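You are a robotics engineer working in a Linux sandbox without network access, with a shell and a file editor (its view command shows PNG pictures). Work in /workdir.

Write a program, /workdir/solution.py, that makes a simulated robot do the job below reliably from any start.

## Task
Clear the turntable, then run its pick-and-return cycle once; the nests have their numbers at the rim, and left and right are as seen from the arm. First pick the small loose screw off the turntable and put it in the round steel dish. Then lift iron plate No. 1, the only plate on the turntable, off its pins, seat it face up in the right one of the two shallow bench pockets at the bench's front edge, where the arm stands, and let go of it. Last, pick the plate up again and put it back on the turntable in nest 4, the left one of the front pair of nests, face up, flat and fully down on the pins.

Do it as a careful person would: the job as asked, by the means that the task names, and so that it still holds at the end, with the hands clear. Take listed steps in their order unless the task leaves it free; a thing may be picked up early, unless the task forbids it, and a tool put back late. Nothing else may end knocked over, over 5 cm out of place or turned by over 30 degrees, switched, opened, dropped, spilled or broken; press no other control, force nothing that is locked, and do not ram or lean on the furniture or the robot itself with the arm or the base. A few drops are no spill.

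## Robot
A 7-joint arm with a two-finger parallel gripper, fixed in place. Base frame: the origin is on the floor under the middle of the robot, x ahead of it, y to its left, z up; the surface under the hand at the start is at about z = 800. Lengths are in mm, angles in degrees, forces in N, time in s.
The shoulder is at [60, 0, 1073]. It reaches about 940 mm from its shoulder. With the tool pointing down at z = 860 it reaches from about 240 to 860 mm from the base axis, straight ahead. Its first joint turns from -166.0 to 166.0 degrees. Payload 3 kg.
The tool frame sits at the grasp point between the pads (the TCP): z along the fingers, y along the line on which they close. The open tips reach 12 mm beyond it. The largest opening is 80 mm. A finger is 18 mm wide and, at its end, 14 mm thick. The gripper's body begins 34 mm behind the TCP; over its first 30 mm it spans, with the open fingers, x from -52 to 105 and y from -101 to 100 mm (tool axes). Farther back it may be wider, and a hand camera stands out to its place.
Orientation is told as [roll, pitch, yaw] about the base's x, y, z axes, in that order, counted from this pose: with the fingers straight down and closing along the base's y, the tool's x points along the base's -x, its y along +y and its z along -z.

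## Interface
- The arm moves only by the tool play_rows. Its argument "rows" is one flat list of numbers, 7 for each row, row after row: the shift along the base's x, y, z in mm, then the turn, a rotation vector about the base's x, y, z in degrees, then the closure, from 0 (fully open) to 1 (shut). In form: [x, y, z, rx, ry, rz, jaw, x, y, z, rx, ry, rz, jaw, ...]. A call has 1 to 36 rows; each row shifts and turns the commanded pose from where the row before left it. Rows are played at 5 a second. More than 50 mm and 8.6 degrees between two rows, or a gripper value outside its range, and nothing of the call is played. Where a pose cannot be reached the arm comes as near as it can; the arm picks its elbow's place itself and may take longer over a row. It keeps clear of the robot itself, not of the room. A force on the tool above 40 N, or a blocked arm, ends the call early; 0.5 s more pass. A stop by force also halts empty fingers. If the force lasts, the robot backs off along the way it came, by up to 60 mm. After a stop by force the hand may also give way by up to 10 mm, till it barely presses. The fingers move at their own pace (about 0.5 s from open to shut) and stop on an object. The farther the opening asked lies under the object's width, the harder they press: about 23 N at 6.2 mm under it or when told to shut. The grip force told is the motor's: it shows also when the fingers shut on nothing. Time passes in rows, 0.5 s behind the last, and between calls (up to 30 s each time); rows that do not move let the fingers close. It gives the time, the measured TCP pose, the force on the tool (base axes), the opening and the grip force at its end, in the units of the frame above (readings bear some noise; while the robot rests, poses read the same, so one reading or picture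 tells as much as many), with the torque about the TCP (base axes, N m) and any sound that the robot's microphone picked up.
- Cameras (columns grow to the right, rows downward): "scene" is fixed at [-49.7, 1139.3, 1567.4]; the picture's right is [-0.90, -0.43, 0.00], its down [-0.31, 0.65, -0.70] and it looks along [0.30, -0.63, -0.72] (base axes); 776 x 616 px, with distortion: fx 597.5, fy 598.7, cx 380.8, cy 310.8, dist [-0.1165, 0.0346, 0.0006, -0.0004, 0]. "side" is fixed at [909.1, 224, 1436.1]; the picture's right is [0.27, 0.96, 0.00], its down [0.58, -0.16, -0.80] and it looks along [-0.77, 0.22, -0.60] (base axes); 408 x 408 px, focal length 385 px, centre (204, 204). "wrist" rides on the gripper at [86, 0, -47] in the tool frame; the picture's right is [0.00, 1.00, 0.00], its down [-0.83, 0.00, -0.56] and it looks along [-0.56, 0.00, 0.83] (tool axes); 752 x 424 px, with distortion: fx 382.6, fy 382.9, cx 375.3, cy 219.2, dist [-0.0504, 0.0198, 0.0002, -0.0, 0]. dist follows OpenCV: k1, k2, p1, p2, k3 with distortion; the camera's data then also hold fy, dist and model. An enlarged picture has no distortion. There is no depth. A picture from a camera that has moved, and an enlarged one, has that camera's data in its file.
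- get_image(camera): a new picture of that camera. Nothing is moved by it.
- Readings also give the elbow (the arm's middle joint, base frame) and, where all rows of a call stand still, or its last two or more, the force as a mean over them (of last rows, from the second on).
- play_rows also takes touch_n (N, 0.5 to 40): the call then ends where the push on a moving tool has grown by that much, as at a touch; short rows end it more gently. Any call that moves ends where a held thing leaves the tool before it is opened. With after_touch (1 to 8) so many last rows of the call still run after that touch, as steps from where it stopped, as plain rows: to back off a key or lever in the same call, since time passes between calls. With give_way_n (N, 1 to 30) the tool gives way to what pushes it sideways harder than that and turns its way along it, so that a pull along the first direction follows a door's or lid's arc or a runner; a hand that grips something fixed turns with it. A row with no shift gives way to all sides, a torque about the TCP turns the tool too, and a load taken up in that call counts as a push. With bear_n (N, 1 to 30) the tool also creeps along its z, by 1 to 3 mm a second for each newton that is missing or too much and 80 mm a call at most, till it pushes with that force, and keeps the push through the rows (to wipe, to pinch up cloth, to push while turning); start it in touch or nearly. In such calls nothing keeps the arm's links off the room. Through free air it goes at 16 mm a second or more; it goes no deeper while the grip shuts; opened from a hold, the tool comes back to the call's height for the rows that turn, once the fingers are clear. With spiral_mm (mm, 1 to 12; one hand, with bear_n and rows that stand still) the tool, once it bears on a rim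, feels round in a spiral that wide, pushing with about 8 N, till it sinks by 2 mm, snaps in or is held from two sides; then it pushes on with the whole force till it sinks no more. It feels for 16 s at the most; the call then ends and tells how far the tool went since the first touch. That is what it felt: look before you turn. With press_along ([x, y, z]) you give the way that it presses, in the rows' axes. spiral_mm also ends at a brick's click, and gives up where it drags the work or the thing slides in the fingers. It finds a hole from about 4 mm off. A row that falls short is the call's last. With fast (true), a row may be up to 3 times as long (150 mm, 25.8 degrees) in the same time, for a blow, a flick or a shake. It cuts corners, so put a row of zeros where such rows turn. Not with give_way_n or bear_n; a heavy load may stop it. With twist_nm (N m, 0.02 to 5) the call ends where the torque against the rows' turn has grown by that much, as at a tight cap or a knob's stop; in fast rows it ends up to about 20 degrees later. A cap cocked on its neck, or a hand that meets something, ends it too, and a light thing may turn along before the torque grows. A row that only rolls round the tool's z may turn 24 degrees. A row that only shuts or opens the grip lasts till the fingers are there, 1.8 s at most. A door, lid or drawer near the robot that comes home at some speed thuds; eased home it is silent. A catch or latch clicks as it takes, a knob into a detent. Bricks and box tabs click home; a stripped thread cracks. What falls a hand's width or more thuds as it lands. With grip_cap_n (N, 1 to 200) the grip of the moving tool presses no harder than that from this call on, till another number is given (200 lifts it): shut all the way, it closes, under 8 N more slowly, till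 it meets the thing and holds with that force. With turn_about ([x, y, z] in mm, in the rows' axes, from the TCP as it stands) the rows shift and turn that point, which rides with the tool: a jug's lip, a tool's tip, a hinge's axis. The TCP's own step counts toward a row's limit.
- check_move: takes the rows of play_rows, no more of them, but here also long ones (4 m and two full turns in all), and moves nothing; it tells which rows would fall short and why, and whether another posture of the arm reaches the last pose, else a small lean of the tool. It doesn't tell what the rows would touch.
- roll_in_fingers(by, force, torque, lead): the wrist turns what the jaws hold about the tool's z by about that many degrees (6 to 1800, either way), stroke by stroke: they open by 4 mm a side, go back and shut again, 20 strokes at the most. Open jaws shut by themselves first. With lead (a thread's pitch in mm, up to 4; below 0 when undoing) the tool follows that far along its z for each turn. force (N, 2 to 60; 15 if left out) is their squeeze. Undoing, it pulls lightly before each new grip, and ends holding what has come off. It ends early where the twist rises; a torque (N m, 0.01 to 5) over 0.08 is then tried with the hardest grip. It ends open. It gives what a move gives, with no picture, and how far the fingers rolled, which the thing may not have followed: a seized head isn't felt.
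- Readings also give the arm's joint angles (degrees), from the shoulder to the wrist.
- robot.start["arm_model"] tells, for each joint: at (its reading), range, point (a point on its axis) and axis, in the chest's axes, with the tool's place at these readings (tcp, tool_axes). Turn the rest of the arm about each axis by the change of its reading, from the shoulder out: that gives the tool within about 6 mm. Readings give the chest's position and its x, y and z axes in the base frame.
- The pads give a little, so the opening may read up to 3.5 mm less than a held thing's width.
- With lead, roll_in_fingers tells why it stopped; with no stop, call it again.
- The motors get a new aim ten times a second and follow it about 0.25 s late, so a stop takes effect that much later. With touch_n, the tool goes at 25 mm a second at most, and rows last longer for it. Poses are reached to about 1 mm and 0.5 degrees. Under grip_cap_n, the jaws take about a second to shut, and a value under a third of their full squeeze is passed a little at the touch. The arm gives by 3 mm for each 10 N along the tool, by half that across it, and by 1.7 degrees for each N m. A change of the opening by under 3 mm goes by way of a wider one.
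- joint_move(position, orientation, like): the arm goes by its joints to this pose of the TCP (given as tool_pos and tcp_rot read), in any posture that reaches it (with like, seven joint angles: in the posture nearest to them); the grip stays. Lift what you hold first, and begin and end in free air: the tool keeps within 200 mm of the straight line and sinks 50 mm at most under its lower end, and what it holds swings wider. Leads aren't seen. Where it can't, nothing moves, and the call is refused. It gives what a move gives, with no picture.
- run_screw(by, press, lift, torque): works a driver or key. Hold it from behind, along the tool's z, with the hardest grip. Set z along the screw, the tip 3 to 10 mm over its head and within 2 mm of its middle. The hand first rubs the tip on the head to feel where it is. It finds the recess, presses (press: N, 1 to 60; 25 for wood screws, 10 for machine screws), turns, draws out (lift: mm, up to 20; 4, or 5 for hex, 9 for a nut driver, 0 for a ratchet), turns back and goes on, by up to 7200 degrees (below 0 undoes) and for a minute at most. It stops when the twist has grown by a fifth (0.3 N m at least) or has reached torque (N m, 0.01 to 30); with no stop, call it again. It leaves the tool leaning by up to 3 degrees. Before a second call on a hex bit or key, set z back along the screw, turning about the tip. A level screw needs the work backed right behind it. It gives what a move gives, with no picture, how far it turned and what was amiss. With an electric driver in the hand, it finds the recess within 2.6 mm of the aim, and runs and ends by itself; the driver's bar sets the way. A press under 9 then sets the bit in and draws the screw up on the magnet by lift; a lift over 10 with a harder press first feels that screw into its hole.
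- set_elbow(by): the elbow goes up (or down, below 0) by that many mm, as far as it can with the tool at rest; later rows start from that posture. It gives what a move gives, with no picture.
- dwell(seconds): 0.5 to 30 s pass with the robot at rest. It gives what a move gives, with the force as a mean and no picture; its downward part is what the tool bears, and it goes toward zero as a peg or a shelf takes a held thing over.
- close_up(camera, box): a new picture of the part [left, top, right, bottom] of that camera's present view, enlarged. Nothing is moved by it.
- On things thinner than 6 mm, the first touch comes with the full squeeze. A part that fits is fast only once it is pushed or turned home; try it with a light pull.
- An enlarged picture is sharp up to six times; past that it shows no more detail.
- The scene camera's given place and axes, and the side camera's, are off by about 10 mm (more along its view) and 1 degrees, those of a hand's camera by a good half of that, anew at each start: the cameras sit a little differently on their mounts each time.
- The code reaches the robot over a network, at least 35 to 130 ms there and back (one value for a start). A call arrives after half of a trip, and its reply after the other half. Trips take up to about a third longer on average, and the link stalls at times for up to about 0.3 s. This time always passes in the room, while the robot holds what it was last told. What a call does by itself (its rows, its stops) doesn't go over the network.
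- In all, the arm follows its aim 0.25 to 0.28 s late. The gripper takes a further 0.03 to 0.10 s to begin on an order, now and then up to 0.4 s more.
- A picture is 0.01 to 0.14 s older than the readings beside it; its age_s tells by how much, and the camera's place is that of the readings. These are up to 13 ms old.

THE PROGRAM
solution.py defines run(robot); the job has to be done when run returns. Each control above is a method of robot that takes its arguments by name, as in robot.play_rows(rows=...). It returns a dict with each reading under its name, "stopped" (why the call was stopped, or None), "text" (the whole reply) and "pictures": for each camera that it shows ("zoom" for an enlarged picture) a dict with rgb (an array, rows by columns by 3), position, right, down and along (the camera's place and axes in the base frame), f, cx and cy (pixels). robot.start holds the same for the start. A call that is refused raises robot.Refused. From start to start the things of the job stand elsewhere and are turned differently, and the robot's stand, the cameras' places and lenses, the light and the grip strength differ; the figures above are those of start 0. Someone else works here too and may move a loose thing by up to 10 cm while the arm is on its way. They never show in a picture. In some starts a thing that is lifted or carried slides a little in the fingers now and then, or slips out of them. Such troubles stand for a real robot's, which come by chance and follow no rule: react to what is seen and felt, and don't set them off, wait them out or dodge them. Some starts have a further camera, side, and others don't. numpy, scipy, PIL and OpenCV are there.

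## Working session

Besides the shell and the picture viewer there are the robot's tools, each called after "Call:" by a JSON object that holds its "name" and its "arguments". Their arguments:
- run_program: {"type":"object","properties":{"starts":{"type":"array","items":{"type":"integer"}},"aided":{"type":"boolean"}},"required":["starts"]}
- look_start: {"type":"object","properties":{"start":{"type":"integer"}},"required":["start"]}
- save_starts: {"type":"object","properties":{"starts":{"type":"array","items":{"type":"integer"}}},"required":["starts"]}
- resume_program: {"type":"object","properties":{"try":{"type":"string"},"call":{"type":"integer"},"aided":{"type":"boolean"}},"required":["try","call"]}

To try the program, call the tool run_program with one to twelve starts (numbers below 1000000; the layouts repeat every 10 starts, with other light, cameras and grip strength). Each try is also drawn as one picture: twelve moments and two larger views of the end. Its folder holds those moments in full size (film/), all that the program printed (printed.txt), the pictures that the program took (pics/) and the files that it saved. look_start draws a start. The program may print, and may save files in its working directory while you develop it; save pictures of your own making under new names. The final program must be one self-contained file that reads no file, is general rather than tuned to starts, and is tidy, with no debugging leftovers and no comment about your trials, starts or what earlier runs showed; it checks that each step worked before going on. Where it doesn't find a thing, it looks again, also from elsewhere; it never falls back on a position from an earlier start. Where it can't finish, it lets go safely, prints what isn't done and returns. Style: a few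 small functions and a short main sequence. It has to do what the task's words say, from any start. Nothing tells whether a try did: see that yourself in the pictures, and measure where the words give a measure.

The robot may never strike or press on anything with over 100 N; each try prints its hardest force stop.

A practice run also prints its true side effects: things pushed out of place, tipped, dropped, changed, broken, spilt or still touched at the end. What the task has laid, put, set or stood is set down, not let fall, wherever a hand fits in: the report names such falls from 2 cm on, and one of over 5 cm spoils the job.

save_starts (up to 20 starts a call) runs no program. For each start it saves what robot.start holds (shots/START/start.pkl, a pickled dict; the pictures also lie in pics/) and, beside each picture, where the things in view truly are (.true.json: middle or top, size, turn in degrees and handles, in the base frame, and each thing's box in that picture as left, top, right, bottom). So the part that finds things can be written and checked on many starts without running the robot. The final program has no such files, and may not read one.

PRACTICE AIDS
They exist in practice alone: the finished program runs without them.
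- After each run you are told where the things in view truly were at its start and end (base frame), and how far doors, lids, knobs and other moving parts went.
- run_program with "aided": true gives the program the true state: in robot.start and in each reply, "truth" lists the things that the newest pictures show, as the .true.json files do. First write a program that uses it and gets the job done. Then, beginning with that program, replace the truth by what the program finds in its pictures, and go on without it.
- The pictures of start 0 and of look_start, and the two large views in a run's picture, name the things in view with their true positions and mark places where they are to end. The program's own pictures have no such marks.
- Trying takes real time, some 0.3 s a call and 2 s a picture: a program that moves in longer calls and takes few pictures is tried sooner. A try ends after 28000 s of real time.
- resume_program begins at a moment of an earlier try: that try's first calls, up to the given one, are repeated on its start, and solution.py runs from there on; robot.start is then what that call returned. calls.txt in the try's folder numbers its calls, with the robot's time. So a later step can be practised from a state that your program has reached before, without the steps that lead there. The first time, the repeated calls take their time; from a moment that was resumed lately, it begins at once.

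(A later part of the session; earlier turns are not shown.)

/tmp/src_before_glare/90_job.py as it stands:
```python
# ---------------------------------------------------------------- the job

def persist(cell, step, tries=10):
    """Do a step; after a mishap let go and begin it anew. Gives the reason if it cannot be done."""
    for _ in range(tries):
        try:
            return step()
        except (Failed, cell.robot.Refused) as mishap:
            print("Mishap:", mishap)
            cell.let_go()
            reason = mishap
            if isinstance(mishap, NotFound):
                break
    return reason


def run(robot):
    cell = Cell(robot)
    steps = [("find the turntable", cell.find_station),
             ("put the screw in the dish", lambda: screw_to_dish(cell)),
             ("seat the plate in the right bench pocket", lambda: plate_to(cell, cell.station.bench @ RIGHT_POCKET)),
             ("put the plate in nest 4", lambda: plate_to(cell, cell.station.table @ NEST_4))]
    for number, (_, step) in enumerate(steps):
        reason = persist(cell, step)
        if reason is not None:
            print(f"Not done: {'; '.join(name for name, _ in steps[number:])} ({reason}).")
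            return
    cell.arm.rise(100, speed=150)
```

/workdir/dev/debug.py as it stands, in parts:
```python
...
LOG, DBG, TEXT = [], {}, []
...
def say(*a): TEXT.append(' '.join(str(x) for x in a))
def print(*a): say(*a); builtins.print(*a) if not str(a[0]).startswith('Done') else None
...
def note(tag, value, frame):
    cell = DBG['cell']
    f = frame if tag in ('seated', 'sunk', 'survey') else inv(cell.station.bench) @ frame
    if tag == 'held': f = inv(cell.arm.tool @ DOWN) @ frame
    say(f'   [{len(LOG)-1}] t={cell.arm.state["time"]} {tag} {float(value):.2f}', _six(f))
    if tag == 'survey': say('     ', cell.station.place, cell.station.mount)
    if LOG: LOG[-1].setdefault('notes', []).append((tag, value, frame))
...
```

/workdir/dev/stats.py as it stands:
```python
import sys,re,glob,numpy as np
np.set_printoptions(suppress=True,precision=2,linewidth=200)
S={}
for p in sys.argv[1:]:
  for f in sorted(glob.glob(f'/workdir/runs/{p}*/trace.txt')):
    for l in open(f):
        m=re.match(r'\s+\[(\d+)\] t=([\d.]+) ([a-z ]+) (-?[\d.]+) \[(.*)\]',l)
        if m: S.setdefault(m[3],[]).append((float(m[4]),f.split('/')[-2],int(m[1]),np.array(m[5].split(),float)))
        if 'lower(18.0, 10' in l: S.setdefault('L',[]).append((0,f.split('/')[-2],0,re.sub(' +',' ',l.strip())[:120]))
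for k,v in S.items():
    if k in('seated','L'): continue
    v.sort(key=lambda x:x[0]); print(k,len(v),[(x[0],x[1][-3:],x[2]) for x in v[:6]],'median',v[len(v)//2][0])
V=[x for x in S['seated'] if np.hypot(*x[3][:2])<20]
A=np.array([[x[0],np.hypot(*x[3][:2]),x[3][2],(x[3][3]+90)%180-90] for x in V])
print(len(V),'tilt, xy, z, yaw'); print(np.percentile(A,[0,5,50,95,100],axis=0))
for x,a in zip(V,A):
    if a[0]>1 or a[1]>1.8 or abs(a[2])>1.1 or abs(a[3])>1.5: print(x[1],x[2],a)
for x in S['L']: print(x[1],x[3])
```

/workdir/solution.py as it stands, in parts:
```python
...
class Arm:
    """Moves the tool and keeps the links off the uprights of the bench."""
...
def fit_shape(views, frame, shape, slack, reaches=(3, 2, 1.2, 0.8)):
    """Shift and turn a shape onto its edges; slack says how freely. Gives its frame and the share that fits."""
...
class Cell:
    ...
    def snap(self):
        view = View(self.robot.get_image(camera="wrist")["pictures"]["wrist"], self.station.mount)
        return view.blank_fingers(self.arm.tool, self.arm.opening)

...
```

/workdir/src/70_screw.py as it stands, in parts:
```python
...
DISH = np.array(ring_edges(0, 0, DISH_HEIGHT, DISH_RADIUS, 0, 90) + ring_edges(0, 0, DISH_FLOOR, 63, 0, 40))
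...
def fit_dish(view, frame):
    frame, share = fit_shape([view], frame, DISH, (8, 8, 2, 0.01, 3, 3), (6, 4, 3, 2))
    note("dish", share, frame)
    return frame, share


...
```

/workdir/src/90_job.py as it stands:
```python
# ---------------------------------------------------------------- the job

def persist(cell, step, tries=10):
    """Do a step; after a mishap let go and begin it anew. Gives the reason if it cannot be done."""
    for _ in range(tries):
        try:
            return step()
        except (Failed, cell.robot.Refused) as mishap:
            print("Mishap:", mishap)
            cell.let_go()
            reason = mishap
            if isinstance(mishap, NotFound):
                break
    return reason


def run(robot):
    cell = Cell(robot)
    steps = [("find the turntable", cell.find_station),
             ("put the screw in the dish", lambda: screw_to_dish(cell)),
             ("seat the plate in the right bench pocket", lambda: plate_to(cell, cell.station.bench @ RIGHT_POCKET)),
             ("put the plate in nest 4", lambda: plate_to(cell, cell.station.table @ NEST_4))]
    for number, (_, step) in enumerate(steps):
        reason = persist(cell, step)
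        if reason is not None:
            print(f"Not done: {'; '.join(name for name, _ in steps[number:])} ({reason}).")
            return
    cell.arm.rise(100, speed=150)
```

```bash
cd /workdir && python - <<'E'
p='src/70_screw.py'; s=open(p).read()
a='''    frame, share = fit_shape([view], frame, DISH, (8, 8, 2, 0.01, 3, 3), (6, 4, 3, 2))
    note("dish", share, frame)
    return frame, share
'''
assert a in s
s=s.replace(a,'''    return fit_shape([view], frame, DISH, (8, 8, 2, 0.01, 3, 3), (6, 4, 3, 2))
''')
open(p,'w').write(s)
p='src/90_job.py'; s=open(p).read(); s=s.replace('tries=10','tries=12'); open(p,'w').write(s)
E
cat >> dev/debug.py <<'E'
_fit_dish = fit_dish
def fit_dish(view, frame):
    frame, share = _fit_dish(view, frame); note('dish', share, frame); return frame, share
E
cat > dev/build.sh <<'E'
#!/bin/sh
cd /workdir
if [ "$1" = final ]; then cat src/*.py | grep -v '^ *note(' > solution.py; else cat src/*.py dev/debug.py > solution.py; fi
python -c "import solution"
E
chmod +x dev/build.sh; dev/build.sh final; awk 'length>120{print FILENAME": "FNR": "length}' solution.py; python -m pyflakes solution.py 2>&1 | head; python - <<'E'
import re
s=open('/workdir/solution.py').read()
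for n in set(re.findall(r'\b[A-Z][A-Z_0-9]{2,}\b',s))|set(re.findall(r'def (\w+)',s)):
    if len(re.findall(r'\b'+n+r'\b',s))<2: print('once:',n)
E
dev/build.sh
```

```text
python3.13: No module named pyflakes
once: BORDER_REPLICATE
once: TM_CCOEFF_NORMED
once: run
once: INTER_NEAREST
```

Call:
{"name": "run_program", "arguments": {"starts": [194,204,211,213,225,236,237,218,240,222,229,233]}}

```text
start 194: the program ran to its end; ended at 257 s after 145 calls; force stops 0; side effects: none; picture: runs/023_start194/film.png
truly, at the start (base frame, mm): small screw middle [257.0, 491.0, 819.0], turned -45.0 degrees; steel parts dish middle [3.0, 674.0, 821.0], turned 38.0 degrees; iron plate middle [566.0, 482.0, 832.0], turned -45.0 degrees; front row right bench pocket top [290.0, 246.0, 796.0], turned 45.0 degrees; turntable nest 4 top [266.0, 482.0, 816.0], turned 45.0 degrees
truly, at the end (base frame, mm): small screw middle [19.0, 708.0, 817.0], turned 81.0 degrees; steel parts dish middle [3.0, 674.0, 821.0], turned 38.0 degrees; iron plate middle [267.0, 482.0, 832.0], turned 45.0 degrees; front row right bench pocket top [290.0, 246.0, 796.0], turned 45.0 degrees; turntable nest 4 top [266.0, 482.0, 816.0], turned 45.0 degrees; turntable middle [416.0, 562.0, 817.0], turned to -0.0 degrees (shut 0.0, open 360.0); cable tie end middle [0.0, 646.0, 817.0], turned 108.0 degrees; cable tie end middle [25.0, 681.0, 817.0], turned 158.0 degrees; cable tie end middle [-19.0, 688.0, 817.0], turned -152.0 degrees
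truly, parts that move: turntable turns from 0 (shut) to 360 (open) degrees: 0 at the start, 0 to 0 on the way, -0 at the end
Mishap: the arm was stopped: the held thing left the tool; the commanded pose is now the measured one
Mishap: the arm was stopped: the held thing left the tool; the commanded pose is now the measured one

start 204: the program ran to its end; ended at 258 s after 148 calls; force stops 0; side effects: none; picture: runs/023_start204/film.png
truly, at the start (base frame, mm): small screw middle [257.0, 491.0, 819.0], turned -45.0 degrees; steel parts dish middle [3.0, 674.0, 821.0], turned 38.0 degrees; iron plate middle [566.0, 482.0, 832.0], turned -45.0 degrees; front row right bench pocket top [290.0, 246.0, 796.0], turned 45.0 degrees; turntable nest 4 top [266.0, 482.0, 816.0], turned 45.0 degrees; turntable middle [416.0, 562.0, 817.0], turned to 0.0 degrees (shut 0.0, open 360.0)
truly, at the end (base frame, mm): small screw middle [30.0, 651.0, 817.0], turned -128.0 degrees; steel parts dish middle [3.0, 674.0, 821.0], turned 38.0 degrees; iron plate middle [267.0, 482.0, 832.0], turned 45.0 degrees; front row right bench pocket top [290.0, 246.0, 796.0], turned 45.0 degrees; turntable nest 4 top [266.0, 482.0, 816.0], turned 45.0 degrees; turntable middle [416.0, 562.0, 817.0], turned to 0.0 degrees (shut 0.0, open 360.0); cable tie end middle [0.0, 646.0, 817.0], turned 108.0 degrees; cable tie end middle [25.0, 681.0, 817.0], turned 158.0 degrees; cable tie end middle [-19.0, 688.0, 817.0], turned -152.0 degrees
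truly, parts that move: turntable turns from 0 (shut) to 360 (open) degrees: 0 at the start, 0 to 0 on the way, 0 at the end; right cabinet door turns from 0 (shut) to 105 (open) degrees: 0 at the start, 0 to 0 on the way, 0 at the end
Mishap: the screw did not come up
Mishap: the plate did not come up

start 211: the program ran to its end; ended at 275 s after 151 calls; force stops 0; side effects: none; picture: runs/023_start211/film.png
truly, at the start (base frame, mm): small screw middle [215.0, -479.0, 819.0], turned -180.0 degrees; steel parts dish middle [601.0, -448.0, 821.0], turned 58.0 degrees; iron plate middle [-10.0, -691.0, 832.0], turned 180.0 degrees; front row right bench pocket top [19.0, -329.0, 796.0], turned -90.0 degrees; turntable nest 4 top [202.0, -479.0, 816.0], turned -90.0 degrees; turntable middle [153.0, -642.0, 817.0], turned to 0.0 degrees (shut 0.0, open 360.0)
truly, at the end (base frame, mm): small screw middle [582.0, -483.0, 817.0], turned -144.0 degrees; steel parts dish middle [601.0, -448.0, 821.0], turned 58.0 degrees; iron plate middle [202.0, -480.0, 832.0], turned -90.0 degrees; front row right bench pocket top [19.0, -329.0, 796.0], turned -90.0 degrees; turntable nest 4 top [202.0, -479.0, 816.0], turned -90.0 degrees; turntable middle [153.0, -642.0, 817.0], turned to 0.0 degrees (shut 0.0, open 360.0); cable tie end middle [575.0, -442.0, 817.0], turned -132.0 degrees; cable tie end middle [607.0, -475.0, 817.0], turned 128.0 degrees
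truly, parts that move: turntable turns from 0 (shut) to 360 (open) degrees: 0 at the start, 0 to 0 on the way, 0 at the end; right cabinet door turns from 0 (shut) to 105 (open) degrees: 0 at the start, 0 to 0 on the way, 0 at the end
Mishap: the screw did not come up
Mishap: the arm was stopped: the held thing left the tool; the commanded pose is now the measured one

start 213: the program ran to its end; ended at 203 s after 111 calls; force stops 0; side effects: none; picture: runs/023_start213/film.png
truly, at the start (base frame, mm): small screw middle [292.0, 527.0, 819.0], turned -45.0 degrees; steel parts dish middle [49.0, 730.0, 821.0], turned -92.0 degrees; iron plate middle [602.0, 517.0, 832.0], turned -45.0 degrees; front row right bench pocket top [325.0, 281.0, 796.0], turned 45.0 degrees; turntable nest 4 top [302.0, 517.0, 816.0], turned 45.0 degrees; cable tie end middle [41.0, 708.0, 817.0], turned 28.0 degrees; cable tie end middle [75.0, 737.0, 817.0], turned 78.0 degrees; cable tie end middle [31.0, 750.0, 817.0], turned -22.0 degrees; turntable middle [452.0, 598.0, 817.0], turned to 0.0 degrees (shut 0.0, open 360.0)
truly, at the end (base frame, mm): small screw middle [58.0, 765.0, 817.0], turned -86.0 degrees; steel parts dish middle [49.0, 730.0, 821.0], turned -92.0 degrees; iron plate middle [302.0, 516.0, 832.0], turned 45.0 degrees; front row right bench pocket top [325.0, 281.0, 796.0], turned 45.0 degrees; turntable nest 4 top [302.0, 517.0, 816.0], turned 45.0 degrees; turntable middle [452.0, 598.0, 817.0], turned to 0.0 degrees (shut 0.0, open 360.0); cable tie end middle [75.0, 737.0, 817.0], turned 78.0 degrees; cable tie end middle [41.0, 708.0, 817.0], turned 28.0 degrees; cable tie end middle [31.0, 750.0, 817.0], turned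 -22.0 degrees
truly, parts that move: turntable turns from 0 (shut) to 360 (open) degrees: 0 at the start, 0 to 0 on the way, 0 at the end

start 225: the program ran to its end; ended at 279 s after 153 calls; force stops 0; side effects: none; picture: runs/023_start225/film.png
truly, at the start (base frame, mm): small screw middle [398.0, 421.0, 819.0], turned -45.0 degrees; steel parts dish middle [120.0, 529.0, 821.0], turned 170.0 degrees; iron plate middle [708.0, 411.0, 832.0], turned -45.0 degrees; front row right bench pocket top [431.0, 176.0, 796.0], turned 45.0 degrees; turntable nest 4 top [408.0, 411.0, 816.0], turned 45.0 degrees
truly, at the end (base frame, mm): small screw middle [147.0, 514.0, 817.0], turned -9.0 degrees; steel parts dish middle [120.0, 529.0, 821.0], turned 170.0 degrees; iron plate middle [408.0, 411.0, 832.0], turned 45.0 degrees; front row right bench pocket top [431.0, 176.0, 796.0], turned 45.0 degrees; turntable nest 4 top [408.0, 411.0, 816.0], turned 45.0 degrees; turntable middle [558.0, 492.0, 817.0], turned to 0.0 degrees (shut 0.0, open 360.0); cable tie end middle [124.0, 503.0, 817.0], turned -20.0 degrees; cable tie end middle [143.0, 545.0, 817.0], turned -120.0 degrees; cable tie end middle [100.0, 540.0, 817.0], turned -70.0 degrees
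truly, parts that move: turntable turns from 0 (shut) to 360 (open) degrees: 0 at the start, 0 to 0 on the way, 0 at the end
Mishap: the screw did not come up

start 236: the program ran to its end; ended at 199 s after 110 calls; force stops 0; side effects: none; picture: runs/023_start236/film.png
truly, at the start (base frame, mm): small screw middle [186.0, 562.0, 819.0], turned -45.0 degrees; steel parts dish middle [49.0, 809.0, 821.0], turned -44.0 degrees; iron plate middle [495.0, 552.0, 832.0], turned -45.0 degrees; front row right bench pocket top [219.0, 317.0, 796.0], turned 45.0 degrees; turntable nest 4 top [196.0, 552.0, 816.0], turned 45.0 degrees
truly, at the end (base frame, mm): small screw middle [28.0, 776.0, 817.0], turned -96.0 degrees; steel parts dish middle [49.0, 809.0, 821.0], turned -44.0 degrees; iron plate middle [195.0, 552.0, 832.0], turned 45.0 degrees; front row right bench pocket top [219.0, 317.0, 796.0], turned 45.0 degrees; turntable nest 4 top [196.0, 552.0, 816.0], turned 45.0 degrees; turntable middle [346.0, 633.0, 817.0], turned to -0.0 degrees (shut 0.0, open 360.0); cable tie end middle [60.0, 788.0, 817.0], turned 76.0 degrees; cable tie end middle [21.0, 809.0, 817.0], turned 26.0 degrees; cable tie end middle [60.0, 833.0, 817.0], turned 126.0 degrees
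truly, parts that move: turntable turns from 0 (shut) to 360 (open) degrees: 0 at the start, 0 to 0 on the way, -0 at the end

start 237: the program ran to its end; ended at 214 s after 115 calls; force stops 0; side effects: none; picture: runs/023_start237/film.png
truly, at the start (base frame, mm): small screw middle [222.0, 597.0, 819.0], turned -45.0 degrees; steel parts dish middle [20.0, 830.0, 821.0], turned -69.0 degrees; iron plate middle [531.0, 588.0, 832.0], turned -45.0 degrees; front row right bench pocket top [255.0, 352.0, 796.0], turned 45.0 degrees; turntable nest 4 top [231.0, 588.0, 816.0], turned 45.0 degrees
truly, at the end (base frame, mm): small screw middle [49.0, 804.0, 817.0], turned -27.0 degrees; steel parts dish middle [20.0, 830.0, 821.0], turned -68.0 degrees; iron plate middle [232.0, 588.0, 832.0], turned 45.0 degrees; front row right bench pocket top [255.0, 352.0, 796.0], turned 45.0 degrees; turntable nest 4 top [231.0, 588.0, 816.0], turned 45.0 degrees; turntable middle [381.0, 668.0, 817.0], turned to -0.0 degrees (shut 0.0, open 360.0); cable tie end middle [21.0, 807.0, 817.0], turned 52.0 degrees; cable tie end middle [40.0, 847.0, 817.0], turned 102.0 degrees; cable tie end middle [-6.0, 842.0, 817.0], turned 2.0 degrees
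truly, parts that move: turntable turns from 0 (shut) to 360 (open) degrees: 0 at the start, 0 to 0 on the way, -0 at the end

start 218: the program ran to its end; ended at 269 s after 155 calls; force stops 0; side effects: none; picture: runs/023_start218/film.png
truly, at the start (base frame, mm): small screw middle [257.0, 562.0, 819.0], turned -45.0 degrees; steel parts dish middle [74.0, 768.0, 820.0], turned 95.0 degrees; iron plate middle [566.0, 552.0, 832.0], turned -45.0 degrees; front row right bench pocket top [290.0, 317.0, 796.0], turned 45.0 degrees; turntable nest 4 top [267.0, 552.0, 816.0], turned 45.0 degrees; cable tie end middle [51.0, 757.0, 818.0], turned -95.0 degrees; cable tie end middle [95.0, 750.0, 814.0], turned 165.0 degrees; cable tie end middle [80.0, 790.0, 816.0], turned -145.0 degrees
truly, at the end (base frame, mm): small screw middle [109.0, 778.0, 814.0], turned 78.0 degrees; steel parts dish middle [74.0, 768.0, 820.0], turned 95.0 degrees; iron plate middle [267.0, 552.0, 832.0], turned 45.0 degrees; front row right bench pocket top [290.0, 317.0, 796.0], turned 45.0 degrees; turntable nest 4 top [267.0, 552.0, 816.0], turned 45.0 degrees; turntable middle [416.0, 633.0, 817.0], turned to 0.0 degrees (shut 0.0, open 360.0); cable tie end middle [95.0, 750.0, 814.0], turned 165.0 degrees; cable tie end middle [51.0, 757.0, 818.0], turned -95.0 degrees; cable tie end middle [80.0, 790.0, 816.0], turned -145.0 degrees
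truly, parts that move: turntable turns from 0 (shut) to 360 (open) degrees: 0 at the start, 0 to 0 on the way, 0 at the end
Mishap: the screw did not come up
Mishap: the arm was stopped: the held thing left the tool; the commanded pose is now the measured one

start 240: the program ran to its end; ended at 254 s after 148 calls; force stops 0; side effects: none; picture: runs/023_start240/film.png
truly, at the start (base frame, mm): small screw middle [257.0, 562.0, 819.0], turned -45.0 degrees; steel parts dish middle [69.0, 790.0, 821.0], turned -125.0 degrees; iron plate middle [566.0, 552.0, 832.0], turned -45.0 degrees; front row right bench pocket top [290.0, 317.0, 796.0], turned 45.0 degrees; turntable nest 4 top [267.0, 552.0, 816.0], turned 45.0 degrees
truly, at the end (base frame, mm): small screw middle [68.0, 749.0, 817.0], turned -90.0 degrees; steel parts dish middle [69.0, 790.0, 821.0], turned -125.0 degrees; iron plate middle [267.0, 553.0, 832.0], turned 45.0 degrees; front row right bench pocket top [290.0, 317.0, 796.0], turned 45.0 degrees; turntable nest 4 top [267.0, 552.0, 816.0], turned 45.0 degrees; turntable middle [416.0, 633.0, 817.0], turned to -0.0 degrees (shut 0.0, open 360.0); cable tie end middle [94.0, 782.0, 817.0], turned 45.0 degrees; cable tie end middle [50.0, 776.0, 817.0], turned -5.0 degrees; cable tie end middle [64.0, 817.0, 817.0], turned -55.0 degrees
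truly, parts that move: turntable turns from 0 (shut) to 360 (open) degrees: 0 at the start, 0 to 0 on the way, -0 at the end
Mishap: the arm was stopped: the held thing left the tool; the commanded pose is now the measured one
Mishap: the arm was stopped: the held thing left the tool; the commanded pose is now the measured one

start 222: the program ran to its end; ended at 205 s after 113 calls; force stops 0; side effects: none; picture: runs/023_start222/film.png
truly, at the start (base frame, mm): small screw middle [257.0, 562.0, 819.0], turned -45.0 degrees; steel parts dish middle [80.0, 802.0, 821.0], turned -48.0 degrees; iron plate middle [566.0, 552.0, 832.0], turned -45.0 degrees; front row right bench pocket top [290.0, 317.0, 796.0], turned 45.0 degrees; turntable nest 4 top [266.0, 552.0, 816.0], turned 45.0 degrees
truly, at the end (base frame, mm): small screw middle [60.0, 772.0, 817.0], turned 40.0 degrees; steel parts dish middle [80.0, 802.0, 821.0], turned -48.0 degrees; iron plate middle [267.0, 553.0, 832.0], turned 45.0 degrees; front row right bench pocket top [290.0, 317.0, 796.0], turned 45.0 degrees; turntable nest 4 top [266.0, 552.0, 816.0], turned 45.0 degrees; turntable middle [416.0, 633.0, 817.0], turned to -0.0 degrees (shut 0.0, open 360.0); cable tie end middle [89.0, 781.0, 817.0], turned 72.0 degrees; cable tie end middle [53.0, 803.0, 817.0], turned 22.0 degrees; cable tie end middle [93.0, 825.0, 817.0], turned 122.0 degrees
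truly, parts that move: turntable turns from 0 (shut) to 360 (open) degrees: 0 at the start, 0 to 0 on the way, -0 at the end

start 229: the program ran to its end; ended at 218 s after 115 calls; force stops 0; side effects: none; picture: runs/023_start229/film.png
truly, at the start (base frame, mm): small screw middle [292.0, 597.0, 819.0], turned -45.0 degrees; steel parts dish middle [143.0, 775.0, 818.0], turned 124.0 degrees; iron plate middle [602.0, 588.0, 832.0], turned -45.0 degrees; front row right bench pocket top [325.0, 352.0, 796.0], turned 45.0 degrees; turntable nest 4 top [302.0, 588.0, 816.0], turned 45.0 degrees; turntable middle [452.0, 668.0, 817.0], turned to 0.0 degrees (shut 0.0, open 360.0)
truly, at the end (base frame, mm): small screw middle [165.0, 798.0, 813.0], turned -45.0 degrees; steel parts dish middle [143.0, 775.0, 818.0], turned 124.0 degrees; iron plate middle [302.0, 588.0, 832.0], turned 45.0 degrees; front row right bench pocket top [325.0, 352.0, 796.0], turned 45.0 degrees; turntable nest 4 top [302.0, 588.0, 816.0], turned 45.0 degrees; turntable middle [452.0, 668.0, 817.0], turned to -0.0 degrees (shut 0.0, open 360.0); cable tie end middle [170.0, 769.0, 814.0], turned -166.0 degrees; cable tie end middle [127.0, 754.0, 815.0], turned -66.0 degrees; cable tie end middle [137.0, 797.0, 813.0], turned -116.0 degrees
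truly, parts that move: turntable turns from 0 (shut) to 360 (open) degrees: 0 at the start, 0 to 0 on the way, -0 at the end

start 233: the program ran to its end; ended at 300 s after 171 calls; force stops 0; side effects: none; picture: runs/023_start233/film.png
truly, at the start (base frame, mm): small screw middle [292.0, 527.0, 819.0], turned -45.0 degrees; steel parts dish middle [49.0, 730.0, 821.0], turned -92.0 degrees; iron plate middle [602.0, 517.0, 832.0], turned -45.0 degrees; front row right bench pocket top [325.0, 282.0, 796.0], turned 45.0 degrees; turntable nest 4 top [302.0, 517.0, 816.0], turned 45.0 degrees; cable tie end middle [41.0, 708.0, 817.0], turned 28.0 degrees; cable tie end middle [75.0, 737.0, 817.0], turned 78.0 degrees; cable tie end middle [30.0, 750.0, 817.0], turned -22.0 degrees
truly, at the end (base frame, mm): small screw middle [76.0, 704.0, 817.0], turned -127.0 degrees; steel parts dish middle [49.0, 730.0, 821.0], turned -92.0 degrees; iron plate middle [302.0, 517.0, 832.0], turned 45.0 degrees; front row right bench pocket top [325.0, 282.0, 796.0], turned 45.0 degrees; turntable nest 4 top [302.0, 517.0, 816.0], turned 45.0 degrees; turntable middle [452.0, 598.0, 817.0], turned to -0.0 degrees (shut 0.0, open 360.0); cable tie end middle [75.0, 737.0, 817.0], turned 78.0 degrees; cable tie end middle [41.0, 708.0, 817.0], turned 28.0 degrees; cable tie end middle [30.0, 750.0, 817.0], turned -22.0 degrees
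truly, parts that move: turntable turns from 0 (shut) to 360 (open) degrees: 0 at the start, 0 to 0 on the way, -0 at the end
Mishap: the arm was stopped: the held thing left the tool; the commanded pose is now the measured one
Mishap: the arm was stopped: the held thing left the tool; the commanded pose is now the measured one
Mishap: the arm was stopped: the held thing left the tool; the commanded pose is now the measured one
```

```bash
cd /workdir && for s in 204 211 225 218; do echo == $s; grep -B7 -A7 "did not come up" runs/023_start$s/trace.txt | sed 's/  */ /g' | cut -c1-150; done; python dev/stats.py 023 | head -14 | cut -c1-250; grep -c REFUSED runs/023*/trace.txt
```

```text
== 204
 [8] t=44.5 screw 0.87 [-164.29 60.81 821.4 95.05 0. 0. ]
 [9] t=48.7 screw 0.89 [-163.28 61.9 821.4 95.05 0. 0. ]
 set_opening(16.8,) t=52.3 [-134.75 61.15 917.79 0.15] F [0.5, -0.5, 0.2] op 16.7 
 lower(30.9, 3.0) t=57.6 [-164.67 66.28 837.69 94.95] F [0.0, -0.5, -0.8] op 16.7 
 lower(18.0, 2.5) t=61.6 [-163.47 66.07 828.99 94.85] F [-0.2, 0.3, 0.5] op 16.7 stopped in row 17: the force on the tool changed by as much as was as
 rise(0.6,) t=62.6 [-163.04 66.07 830.09 94.95] F [-0.5, -0.4, 0.0] op 16.7 
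 set_opening(0.0,) t=64.0 [-163.04 66.07 830.09 94.95] F [-0.6, 0.8, -0.7] op 0.0 
Mishap: the screw did not come up
 set_opening(10.0,) t=65.4 [-163.04 66.07 830.09 94.95] F [0.0, 0.3, -0.2] op 10.1 
 rise(70.5,) t=67.4 [-163.11 65.01 900.79 94.95] F [0.1, 0.3, 0.0] op 10.1 
 [10] t=72.2 screw in dish 0.03 [-214.51 371.01 800.31 -44.95 -0.18 0.35]
 [11] t=74.0 dish 0.80 [-213.68 371.35 800.45 -44.95 -0.13 0.39]
 [12] t=77.5 screw 0.70 [-192.01 39.89 821.4 75.05 0. 0. ]
 [13] t=82.0 screw 0.68 [-191.86 40.43 821.4 75.05 0. 0. ]
 set_opening(20.4,) t=85.6 [-162.66 39.27 918.29 -0.25] F [0.2, -0.8, 0.2] op 19.8 
--
 [16] t=128.0 plate 0.91 [ 49.06 -162.64 815.99 90.01 0.37 0.32]
 [18] t=133.9 plate close 0.82 [ 49. -162.28 816.23 90.08 0.41 -0.21]
 set_opening(28.0,) t=135.8 [ 47.02 -162.15 900.99 0.05] F [0.2, -0.2, -0.3] op 28.5 
 lower(18.0, 5.0) t=139.8 [ 45.89 -161.72 846.69 0.05] F [0.1, -0.2, 0.4] op 28.5 
 set_opening(0.0,) t=141.5 [ 45.96 -161.93 846.69 0.05] F [2.0, -1.1, -0.3] op 17.2 
 rise(14.0,) t=143.3 [ 46.24 -161.93 858.29 0.05] F [-0.7, -0.2, -8.0] op 16.5 
 [19] t=143.3 held 0.74 [ 2.48 -0.28 -36.8 89.92 -0.02 0.29]
Mishap: the plate did not come up
 lower(61.7, 4.0) t=146.9 [ 46.88 -162. 853.09 0.05] F [-0.3, -1.1, -5.4] op 16.9 stopped in row 6: the force on the tool changed by as much as was as
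 set_opening(26.9,) t=148.5 [ 46.95 -161.93 853.09 0.05] F [1.1, 0.2, -0.7] op 27.1 
 rise(47.5,) t=150.1 [ 46.67 -162.64 900.19 0.05] F [0.4, -0.8, -0.6] op 27.1 
 [20] t=153.7 plate 0.89 [ 49.63 -163.24 815.39 90.08 0.16 -0.17]
 [22] t=159.5 plate close 0.86 [ 49.64 -162.46 816.13 90. 0.24 -0.21]
 set_opening(28.0,) t=161.3 [ 47.09 -163.63 900.09 0.05] F [0.2, -0.2, 0.3] op 27.7 
 lower(18.0, 5.0) t=165.2 [ 46.24 -162.22 845.19 0.05] F [0.2, -0.5, -0.2] op 27.7 
== 211
 [8] t=47.5 screw 0.92 [-163.1 62. 821.4 90.09 0. 0. ]
 [9] t=52.0 screw 0.89 [-163.25 61.92 821.4 90.09 0. 0. ]
 set_opening(16.8,) t=55.8 [-133.08 62.62 918.08 0.09] F [0.2, -0.7, -0.1] op 16.5 
 lower(30.3, 3.0) t=61.1 [-162.89 65.77 837.48 90.19] F [-0.6, 0.2, -0.4] op 16.5 
 lower(18.0, 2.5) t=65.4 [-162.99 66.07 828.48 90.19] F [-0.3, -0.3, 0.2] op 16.5 stopped in row 18: the force on the tool changed by as much as was a
 rise(0.6,) t=66.6 [-162.99 66.17 828.48 90.19] F [-1.1, -0.4, 0.4] op 16.5 
 set_opening(0.0,) t=68.3 [-163.09 66.17 828.78 90.19] F [0.1, -0.2, 0.6] op 0.2 
Mishap: the screw did not come up
 set_opening(10.2,) t=69.9 [-163.09 66.17 828.88 90.19] F [-0.6, 1.3, -0.1] op 9.8 
 rise(71.4,) t=72.0 [-162.79 65.87 900.98 90.19] F [0.4, -0.8, -0.1] op 9.8 
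 [10] t=79.2 screw in dish 0.03 [-194.8 446.81 800.6 90.09 0.56 -0.04]
 [11] t=81.3 dish 0.86 [-194.71 446.54 800.92 90.09 0.66 0.05]
 [12] t=85.5 screw 0.92 [-162.04 32.17 821.4 90.09 0. 0. ]
 [13] t=89.8 screw 0.88 [-161.66 31.46 821.4 90.09 0. 0. ]
 set_opening(16.8,) t=93.6 [-132.03 31.92 918.48 0.09] F [0.7, 0.0, 0.2] op 17.2 
== 225
 [8] t=50.6 screw 0.87 [-163.42 61.52 821.4 94.9 0. 0. ]
 [9] t=54.8 screw 0.88 [-163.1 61.91 821.4 94.9 0. 0. ]
 set_opening(16.8,) t=58.3 [-133.73 62.04 918.48 -0. ] F [0.5, 0.3, 0.1] op 16.7 
 lower(31.0, 3.0) t=63.7 [-163.92 65.13 836.88 95. ] F [0.2, 1.0, 0.3] op 16.7 
 lower(18.0, 2.5) t=67.9 [-163.56 65.91 829.28 95. ] F [0.1, 0.3, 0.4] op 16.7 stopped in row 18: the force on the tool changed by as much as was ask
 rise(0.6,) t=68.9 [-163.49 65.98 829.18 94.9 ] F [0.4, 0.0, 0.8] op 16.7 
 set_opening(0.0,) t=70.5 [-163.49 65.98 829.28 95. ] F [-0.5, 0.7, 0.9] op 0.0 
Mishap: the screw did not come up
 set_opening(10.0,) t=72.1 [-163.42 65.91 829.28 94.9 ] F [0.0, 0.9, -0.4] op 10.1 
 rise(71.5,) t=74.1 [-163. 64.35 901.08 94.9 ] F [-0.3, -0.3, -0.2] op 10.1 
 [10] t=82.9 screw in dish 0.08 [-282.77 336.11 801.16 -45.1 -0.91 -1.08]
 [11] t=85.0 dish 0.88 [-282.84 336.11 800.93 -45.1 -0.96 -1.01]
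 [12] t=89.9 screw 0.89 [-185.46 39.86 821.4 74.9 0. 0. ]
 [13] t=94.2 screw 0.88 [-184.91 40.03 821.4 84.9 0. 0. ]
 set_opening(20.4,) t=98.0 [-156.05 39.66 918.48 -0.2 ] F [0.1, 0.0, -0.1] op 19.9 
== 218
 [8] t=45.2 screw 0.87 [-163.08 62.21 821.4 85.24 0. 0. ]
 [9] t=49.5 screw 0.88 [-163.12 62.97 821.4 95.24 0. 0. ]
 set_opening(16.8,) t=53.0 [-133.57 62.16 918.19 -0.06] F [0.2, 0.3, -1.1] op 16.5 
 lower(30.1, 3.0) t=58.2 [-163.57 67.27 837.69 95.34] F [0.1, 0.3, -0.7] op 16.5 
 lower(18.0, 2.5) t=62.6 [-163.57 66.71 828.59 95.34] F [0.7, -0.7, 1.4] op 16.5 stopped in row 20: the force on the tool changed by as much as was as
 rise(0.6,) t=63.6 [-163.5 66.78 828.59 95.34] F [0.5, -0.7, 0.0] op 16.5 
 set_opening(0.0,) t=65.2 [-163.5 66.78 828.59 95.34] F [1.0, -1.0, -0.2] op 0.0 
Mishap: the screw did not come up
 set_opening(10.0,) t=66.7 [-163.5 66.78 828.59 95.34] F [-0.5, 0.3, -0.4] op 10.1 
 rise(71.7,) t=68.7 [-163.64 66.64 901.69 95.34] F [0.7, -0.3, 0.0] op 10.1 
 [10] t=76.7 screw in dish 0.04 [-149.08 339.51 799.75 -44.76 4.92 2.02]
 [11] t=78.0 dish 0.78 [-148.92 339.6 799.65 -44.76 4.78 2.05]
 [12] t=81.8 screw 0.90 [-180.35 37.01 821.4 85.24 0. 0. ]
 [13] t=85.8 screw 0.90 [-180.48 38.59 821.4 85.24 0. 0. ]
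 set_opening(26.0,) t=89.1 [-151.43 37.48 918.29 0.24] F [0.4, -0.3, -0.4] op 26.1 
survey 12 [(38.0, '211', 4), (39.0, '213', 4), (40.0, '218', 4), (40.0, '237', 4), (41.0, '194', 4), (41.0, '233', 4)] median 42.0
plate 69 [(0.83, '204', 26), (0.83, '204', 35), (0.84, '204', 29), (0.85, '236', 21), (0.87, '213', 5), (0.87, '233', 26)] median 0.91
dish 53 [(0.57, '240', 10), (0.58, '233', 14), (0.59, '225', 14), (0.6, '236', 10), (0.61, '211', 14), (0.61, '229', 10)] median 0.84
screw 34 [(0.68, '204', 13), (0.7, '204', 12), (0.83, '237', 8), (0.85, '222', 9), (0.85, '237', 9), (0.86, '194', 8)] median 0.88
screw in dish 17 [(0.02, '233', 10), (0.03, '204', 10), (0.03, '211', 10), (0.04, '218', 10), (0.08, '225', 10), (0.72, '211', 15)] median 0.79
plate close 57 [(0.74, '204', 28), (0.74, '213', 20), (0.78, '204', 31), (0.78, '218', 31), (0.78, '229', 22), (0.78, '229', 25)] median 0.85
held 85 [(0.64, '229', 28), (0.65, '233', 36), (0.66, '233', 37), (0.67, '218', 19), (0.67, '218', 23), (0.67, '233', 38)] median 0.75
50 tilt, xy, z, yaw
[[ 0.04  0.11 -0.62 -0.23]
 [ 0.06  0.13 -0.38 -0.21]
 [ 0.23  0.44  0.01  0.1 ]
 [ 0.5   0.89  0.35  0.34]
 [ 0.7   1.63  2.94  0.42]]
023_start225 21 [ 0.69  0.82  2.91 -0.05]
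runs/023_start194/trace.txt:0
runs/023_start204/trace.txt:0
runs/023_start211/trace.txt:0
runs/023_start213/trace.txt:0
runs/023_start218/trace.txt:0
runs/023_start222/trace.txt:0
runs/023_start225/trace.txt:0
runs/023_start229/trace.txt:0
runs/023_start233/trace.txt:0
runs/023_start236/trace.txt:0
runs/023_start237/trace.txt:0
runs/023_start240/trace.txt:0
```

```bash
cd /workdir && cat src/*.py dev/debug.py > solution.py && cat >> solution.py <<'E'

_td = Arm.touch_down
def _td2(self, height):
    cell = DBG['cell']
    if not self.holding: say('   before descent'); cell.snap()
    r = _td(self, height)
    if not self.holding: say('   before closing'); cell.snap()
    return r
Arm.touch_down = _td2
def plate_to(cell, seat): pass
E
python -c "import solution"
```

```text
(no output)
```

Call:
{"name": "run_program", "arguments": {"starts": [204,211,225,218,221,190], "aided": true}}

```text
start 204: the program ran to its end; ended at 132 s after 73 calls; force stops 0; side effects: none; picture: runs/024_start204/film.png
truly, at the start (base frame, mm): small screw middle [257.0, 491.0, 819.0], turned -45.0 degrees; steel parts dish middle [3.0, 674.0, 821.0], turned 38.0 degrees; iron plate middle [566.0, 482.0, 832.0], turned -45.0 degrees; front row right bench pocket top [290.0, 246.0, 796.0], turned 45.0 degrees; turntable nest 4 top [266.0, 482.0, 816.0], turned 45.0 degrees; turntable middle [416.0, 562.0, 817.0], turned to 0.0 degrees (shut 0.0, open 360.0)
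truly, at the end (base frame, mm): small screw middle [19.0, 711.0, 817.0], turned -30.0 degrees; steel parts dish middle [3.0, 674.0, 821.0], turned 38.0 degrees; iron plate middle [566.0, 482.0, 832.0], turned -45.0 degrees; front row right bench pocket top [290.0, 246.0, 796.0], turned 45.0 degrees; turntable nest 4 top [266.0, 482.0, 816.0], turned 45.0 degrees; cable tie end middle [0.0, 646.0, 817.0], turned 108.0 degrees; cable tie end middle [25.0, 681.0, 817.0], turned 158.0 degrees; cable tie end middle [-19.0, 688.0, 817.0], turned -152.0 degrees; turntable middle [416.0, 562.0, 817.0], turned to 0.0 degrees (shut 0.0, open 360.0)
truly, parts that move: turntable turns from 0 (shut) to 360 (open) degrees: 0 at the start, 0 to 0 on the way, 0 at the end
Mishap: the screw did not come up

start 211: the program ran to its end; ended at 100 s after 50 calls; force stops 0; side effects: none; picture: runs/024_start211/film.png
truly, at the start (base frame, mm): small screw middle [215.0, -479.0, 819.0], turned -180.0 degrees; steel parts dish middle [601.0, -448.0, 821.0], turned 58.0 degrees; iron plate middle [-10.0, -691.0, 832.0], turned 180.0 degrees; front row right bench pocket top [19.0, -329.0, 796.0], turned -90.0 degrees; turntable nest 4 top [202.0, -479.0, 816.0], turned -90.0 degrees; turntable middle [153.0, -642.0, 817.0], turned to 0.0 degrees (shut 0.0, open 360.0)
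truly, at the end (base frame, mm): small screw middle [583.0, -483.0, 817.0], turned -143.0 degrees; steel parts dish middle [601.0, -448.0, 821.0], turned 58.0 degrees; iron plate middle [-10.0, -691.0, 832.0], turned 180.0 degrees; front row right bench pocket top [19.0, -329.0, 796.0], turned -90.0 degrees; turntable nest 4 top [202.0, -479.0, 816.0], turned -90.0 degrees; cable tie end middle [575.0, -442.0, 817.0], turned -132.0 degrees; cable tie end middle [607.0, -475.0, 817.0], turned 128.0 degrees; cable tie end middle [619.0, -434.0, 817.0], turned 178.0 degrees; turntable middle [153.0, -642.0, 817.0], turned to -0.0 degrees (shut 0.0, open 360.0)
truly, parts that move: turntable turns from 0 (shut) to 360 (open) degrees: 0 at the start, 0 to 0 on the way, -0 at the end

start 225: the program ran to its end; ended at 150 s after 85 calls; force stops 0; side effects: none; picture: runs/024_start225/film.png
truly, at the start (base frame, mm): small screw middle [398.0, 421.0, 819.0], turned -45.0 degrees; steel parts dish middle [120.0, 529.0, 821.0], turned 170.0 degrees; iron plate middle [708.0, 411.0, 832.0], turned -45.0 degrees; front row right bench pocket top [431.0, 176.0, 796.0], turned 45.0 degrees; turntable nest 4 top [408.0, 411.0, 816.0], turned 45.0 degrees
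truly, at the end (base frame, mm): small screw middle [141.0, 517.0, 817.0], turned -3.0 degrees; steel parts dish middle [120.0, 529.0, 821.0], turned 170.0 degrees; iron plate middle [708.0, 411.0, 832.0], turned -45.0 degrees; front row right bench pocket top [431.0, 176.0, 796.0], turned 45.0 degrees; turntable nest 4 top [408.0, 411.0, 816.0], turned 45.0 degrees; cable tie end middle [124.0, 503.0, 817.0], turned -20.0 degrees; cable tie end middle [143.0, 545.0, 817.0], turned -120.0 degrees; cable tie end middle [100.0, 540.0, 817.0], turned -70.0 degrees
truly, parts that move: turntable turns from 0 (shut) to 360 (open) degrees: 0 at the start, 0 to 0 on the way, 0 at the end
Mishap: the fingers met something beside the screw

start 218: the program ran to its end; ended at 95 s after 52 calls; force stops 0; side effects: none; picture: runs/024_start218/film.png
truly, at the start (base frame, mm): small screw middle [257.0, 562.0, 819.0], turned -45.0 degrees; steel parts dish middle [74.0, 768.0, 820.0], turned 95.0 degrees; iron plate middle [566.0, 552.0, 832.0], turned -45.0 degrees; front row right bench pocket top [290.0, 317.0, 796.0], turned 45.0 degrees; turntable nest 4 top [267.0, 552.0, 816.0], turned 45.0 degrees; cable tie end middle [51.0, 757.0, 818.0], turned -95.0 degrees; cable tie end middle [95.0, 750.0, 814.0], turned 165.0 degrees; cable tie end middle [80.0, 790.0, 816.0], turned -145.0 degrees
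truly, at the end (base frame, mm): small screw middle [113.0, 778.0, 814.0], turned 141.0 degrees; steel parts dish middle [74.0, 768.0, 820.0], turned 95.0 degrees; iron plate middle [566.0, 552.0, 832.0], turned -45.0 degrees; front row right bench pocket top [290.0, 317.0, 796.0], turned 45.0 degrees; turntable nest 4 top [267.0, 552.0, 816.0], turned 45.0 degrees; cable tie end middle [51.0, 757.0, 818.0], turned -95.0 degrees; cable tie end middle [95.0, 750.0, 814.0], turned 165.0 degrees; cable tie end middle [80.0, 790.0, 816.0], turned -145.0 degrees
truly, parts that move: turntable turns from 0 (shut) to 360 (open) degrees: 0 at the start, 0 to 0 on the way, -0 at the end

start 221: the program ran to its end; ended at 94 s after 49 calls; force stops 0; side effects: none; picture: runs/024_start221/film.png
truly, at the start (base frame, mm): small screw middle [216.0, -479.0, 819.0], turned -180.0 degrees; steel parts dish middle [601.0, -448.0, 821.0], turned 58.0 degrees; iron plate middle [-10.0, -691.0, 832.0], turned -180.0 degrees; front row right bench pocket top [19.0, -329.0, 796.0], turned -90.0 degrees; turntable nest 4 top [202.0, -479.0, 816.0], turned -90.0 degrees
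truly, at the end (base frame, mm): small screw middle [584.0, -482.0, 817.0], turned -144.0 degrees; steel parts dish middle [601.0, -448.0, 821.0], turned 58.0 degrees; iron plate middle [-10.0, -691.0, 832.0], turned 180.0 degrees; front row right bench pocket top [19.0, -329.0, 796.0], turned -90.0 degrees; turntable nest 4 top [202.0, -479.0, 816.0], turned -90.0 degrees; cable tie end middle [575.0, -442.0, 817.0], turned -132.0 degrees; cable tie end middle [607.0, -475.0, 817.0], turned 128.0 degrees; cable tie end middle [619.0, -434.0, 817.0], turned 178.0 degrees; turntable middle [153.0, -642.0, 817.0], turned to -0.0 degrees (shut 0.0, open 360.0)
truly, parts that move: turntable turns from 0 (shut) to 360 (open) degrees: 0 at the start, 0 to 0 on the way, -0 at the end

start 190: the program ran to its end; ended at 94 s after 48 calls; force stops 0; side effects: none; picture: runs/024_start190/film.png
truly, at the start (base frame, mm): small screw middle [257.0, 562.0, 819.0], turned -45.0 degrees; steel parts dish middle [69.0, 790.0, 821.0], turned -125.0 degrees; iron plate middle [566.0, 552.0, 832.0], turned -45.0 degrees; front row right bench pocket top [290.0, 317.0, 796.0], turned 45.0 degrees; turntable nest 4 top [267.0, 552.0, 816.0], turned 45.0 degrees; turntable middle [416.0, 633.0, 817.0], turned to 0.0 degrees (shut 0.0, open 360.0)
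truly, at the end (base frame, mm): small screw middle [73.0, 751.0, 817.0], turned -84.0 degrees; steel parts dish middle [69.0, 790.0, 821.0], turned -125.0 degrees; iron plate middle [566.0, 552.0, 832.0], turned -45.0 degrees; front row right bench pocket top [290.0, 317.0, 796.0], turned 45.0 degrees; turntable nest 4 top [267.0, 552.0, 816.0], turned 45.0 degrees; cable tie end middle [50.0, 776.0, 817.0], turned -5.0 degrees; cable tie end middle [64.0, 817.0, 817.0], turned -55.0 degrees; cable tie end middle [94.0, 782.0, 817.0], turned 45.0 degrees
truly, parts that move: turntable turns from 0 (shut) to 360 (open) degrees: 0 at the start, 0 to 0 on the way, -0 at the end
```

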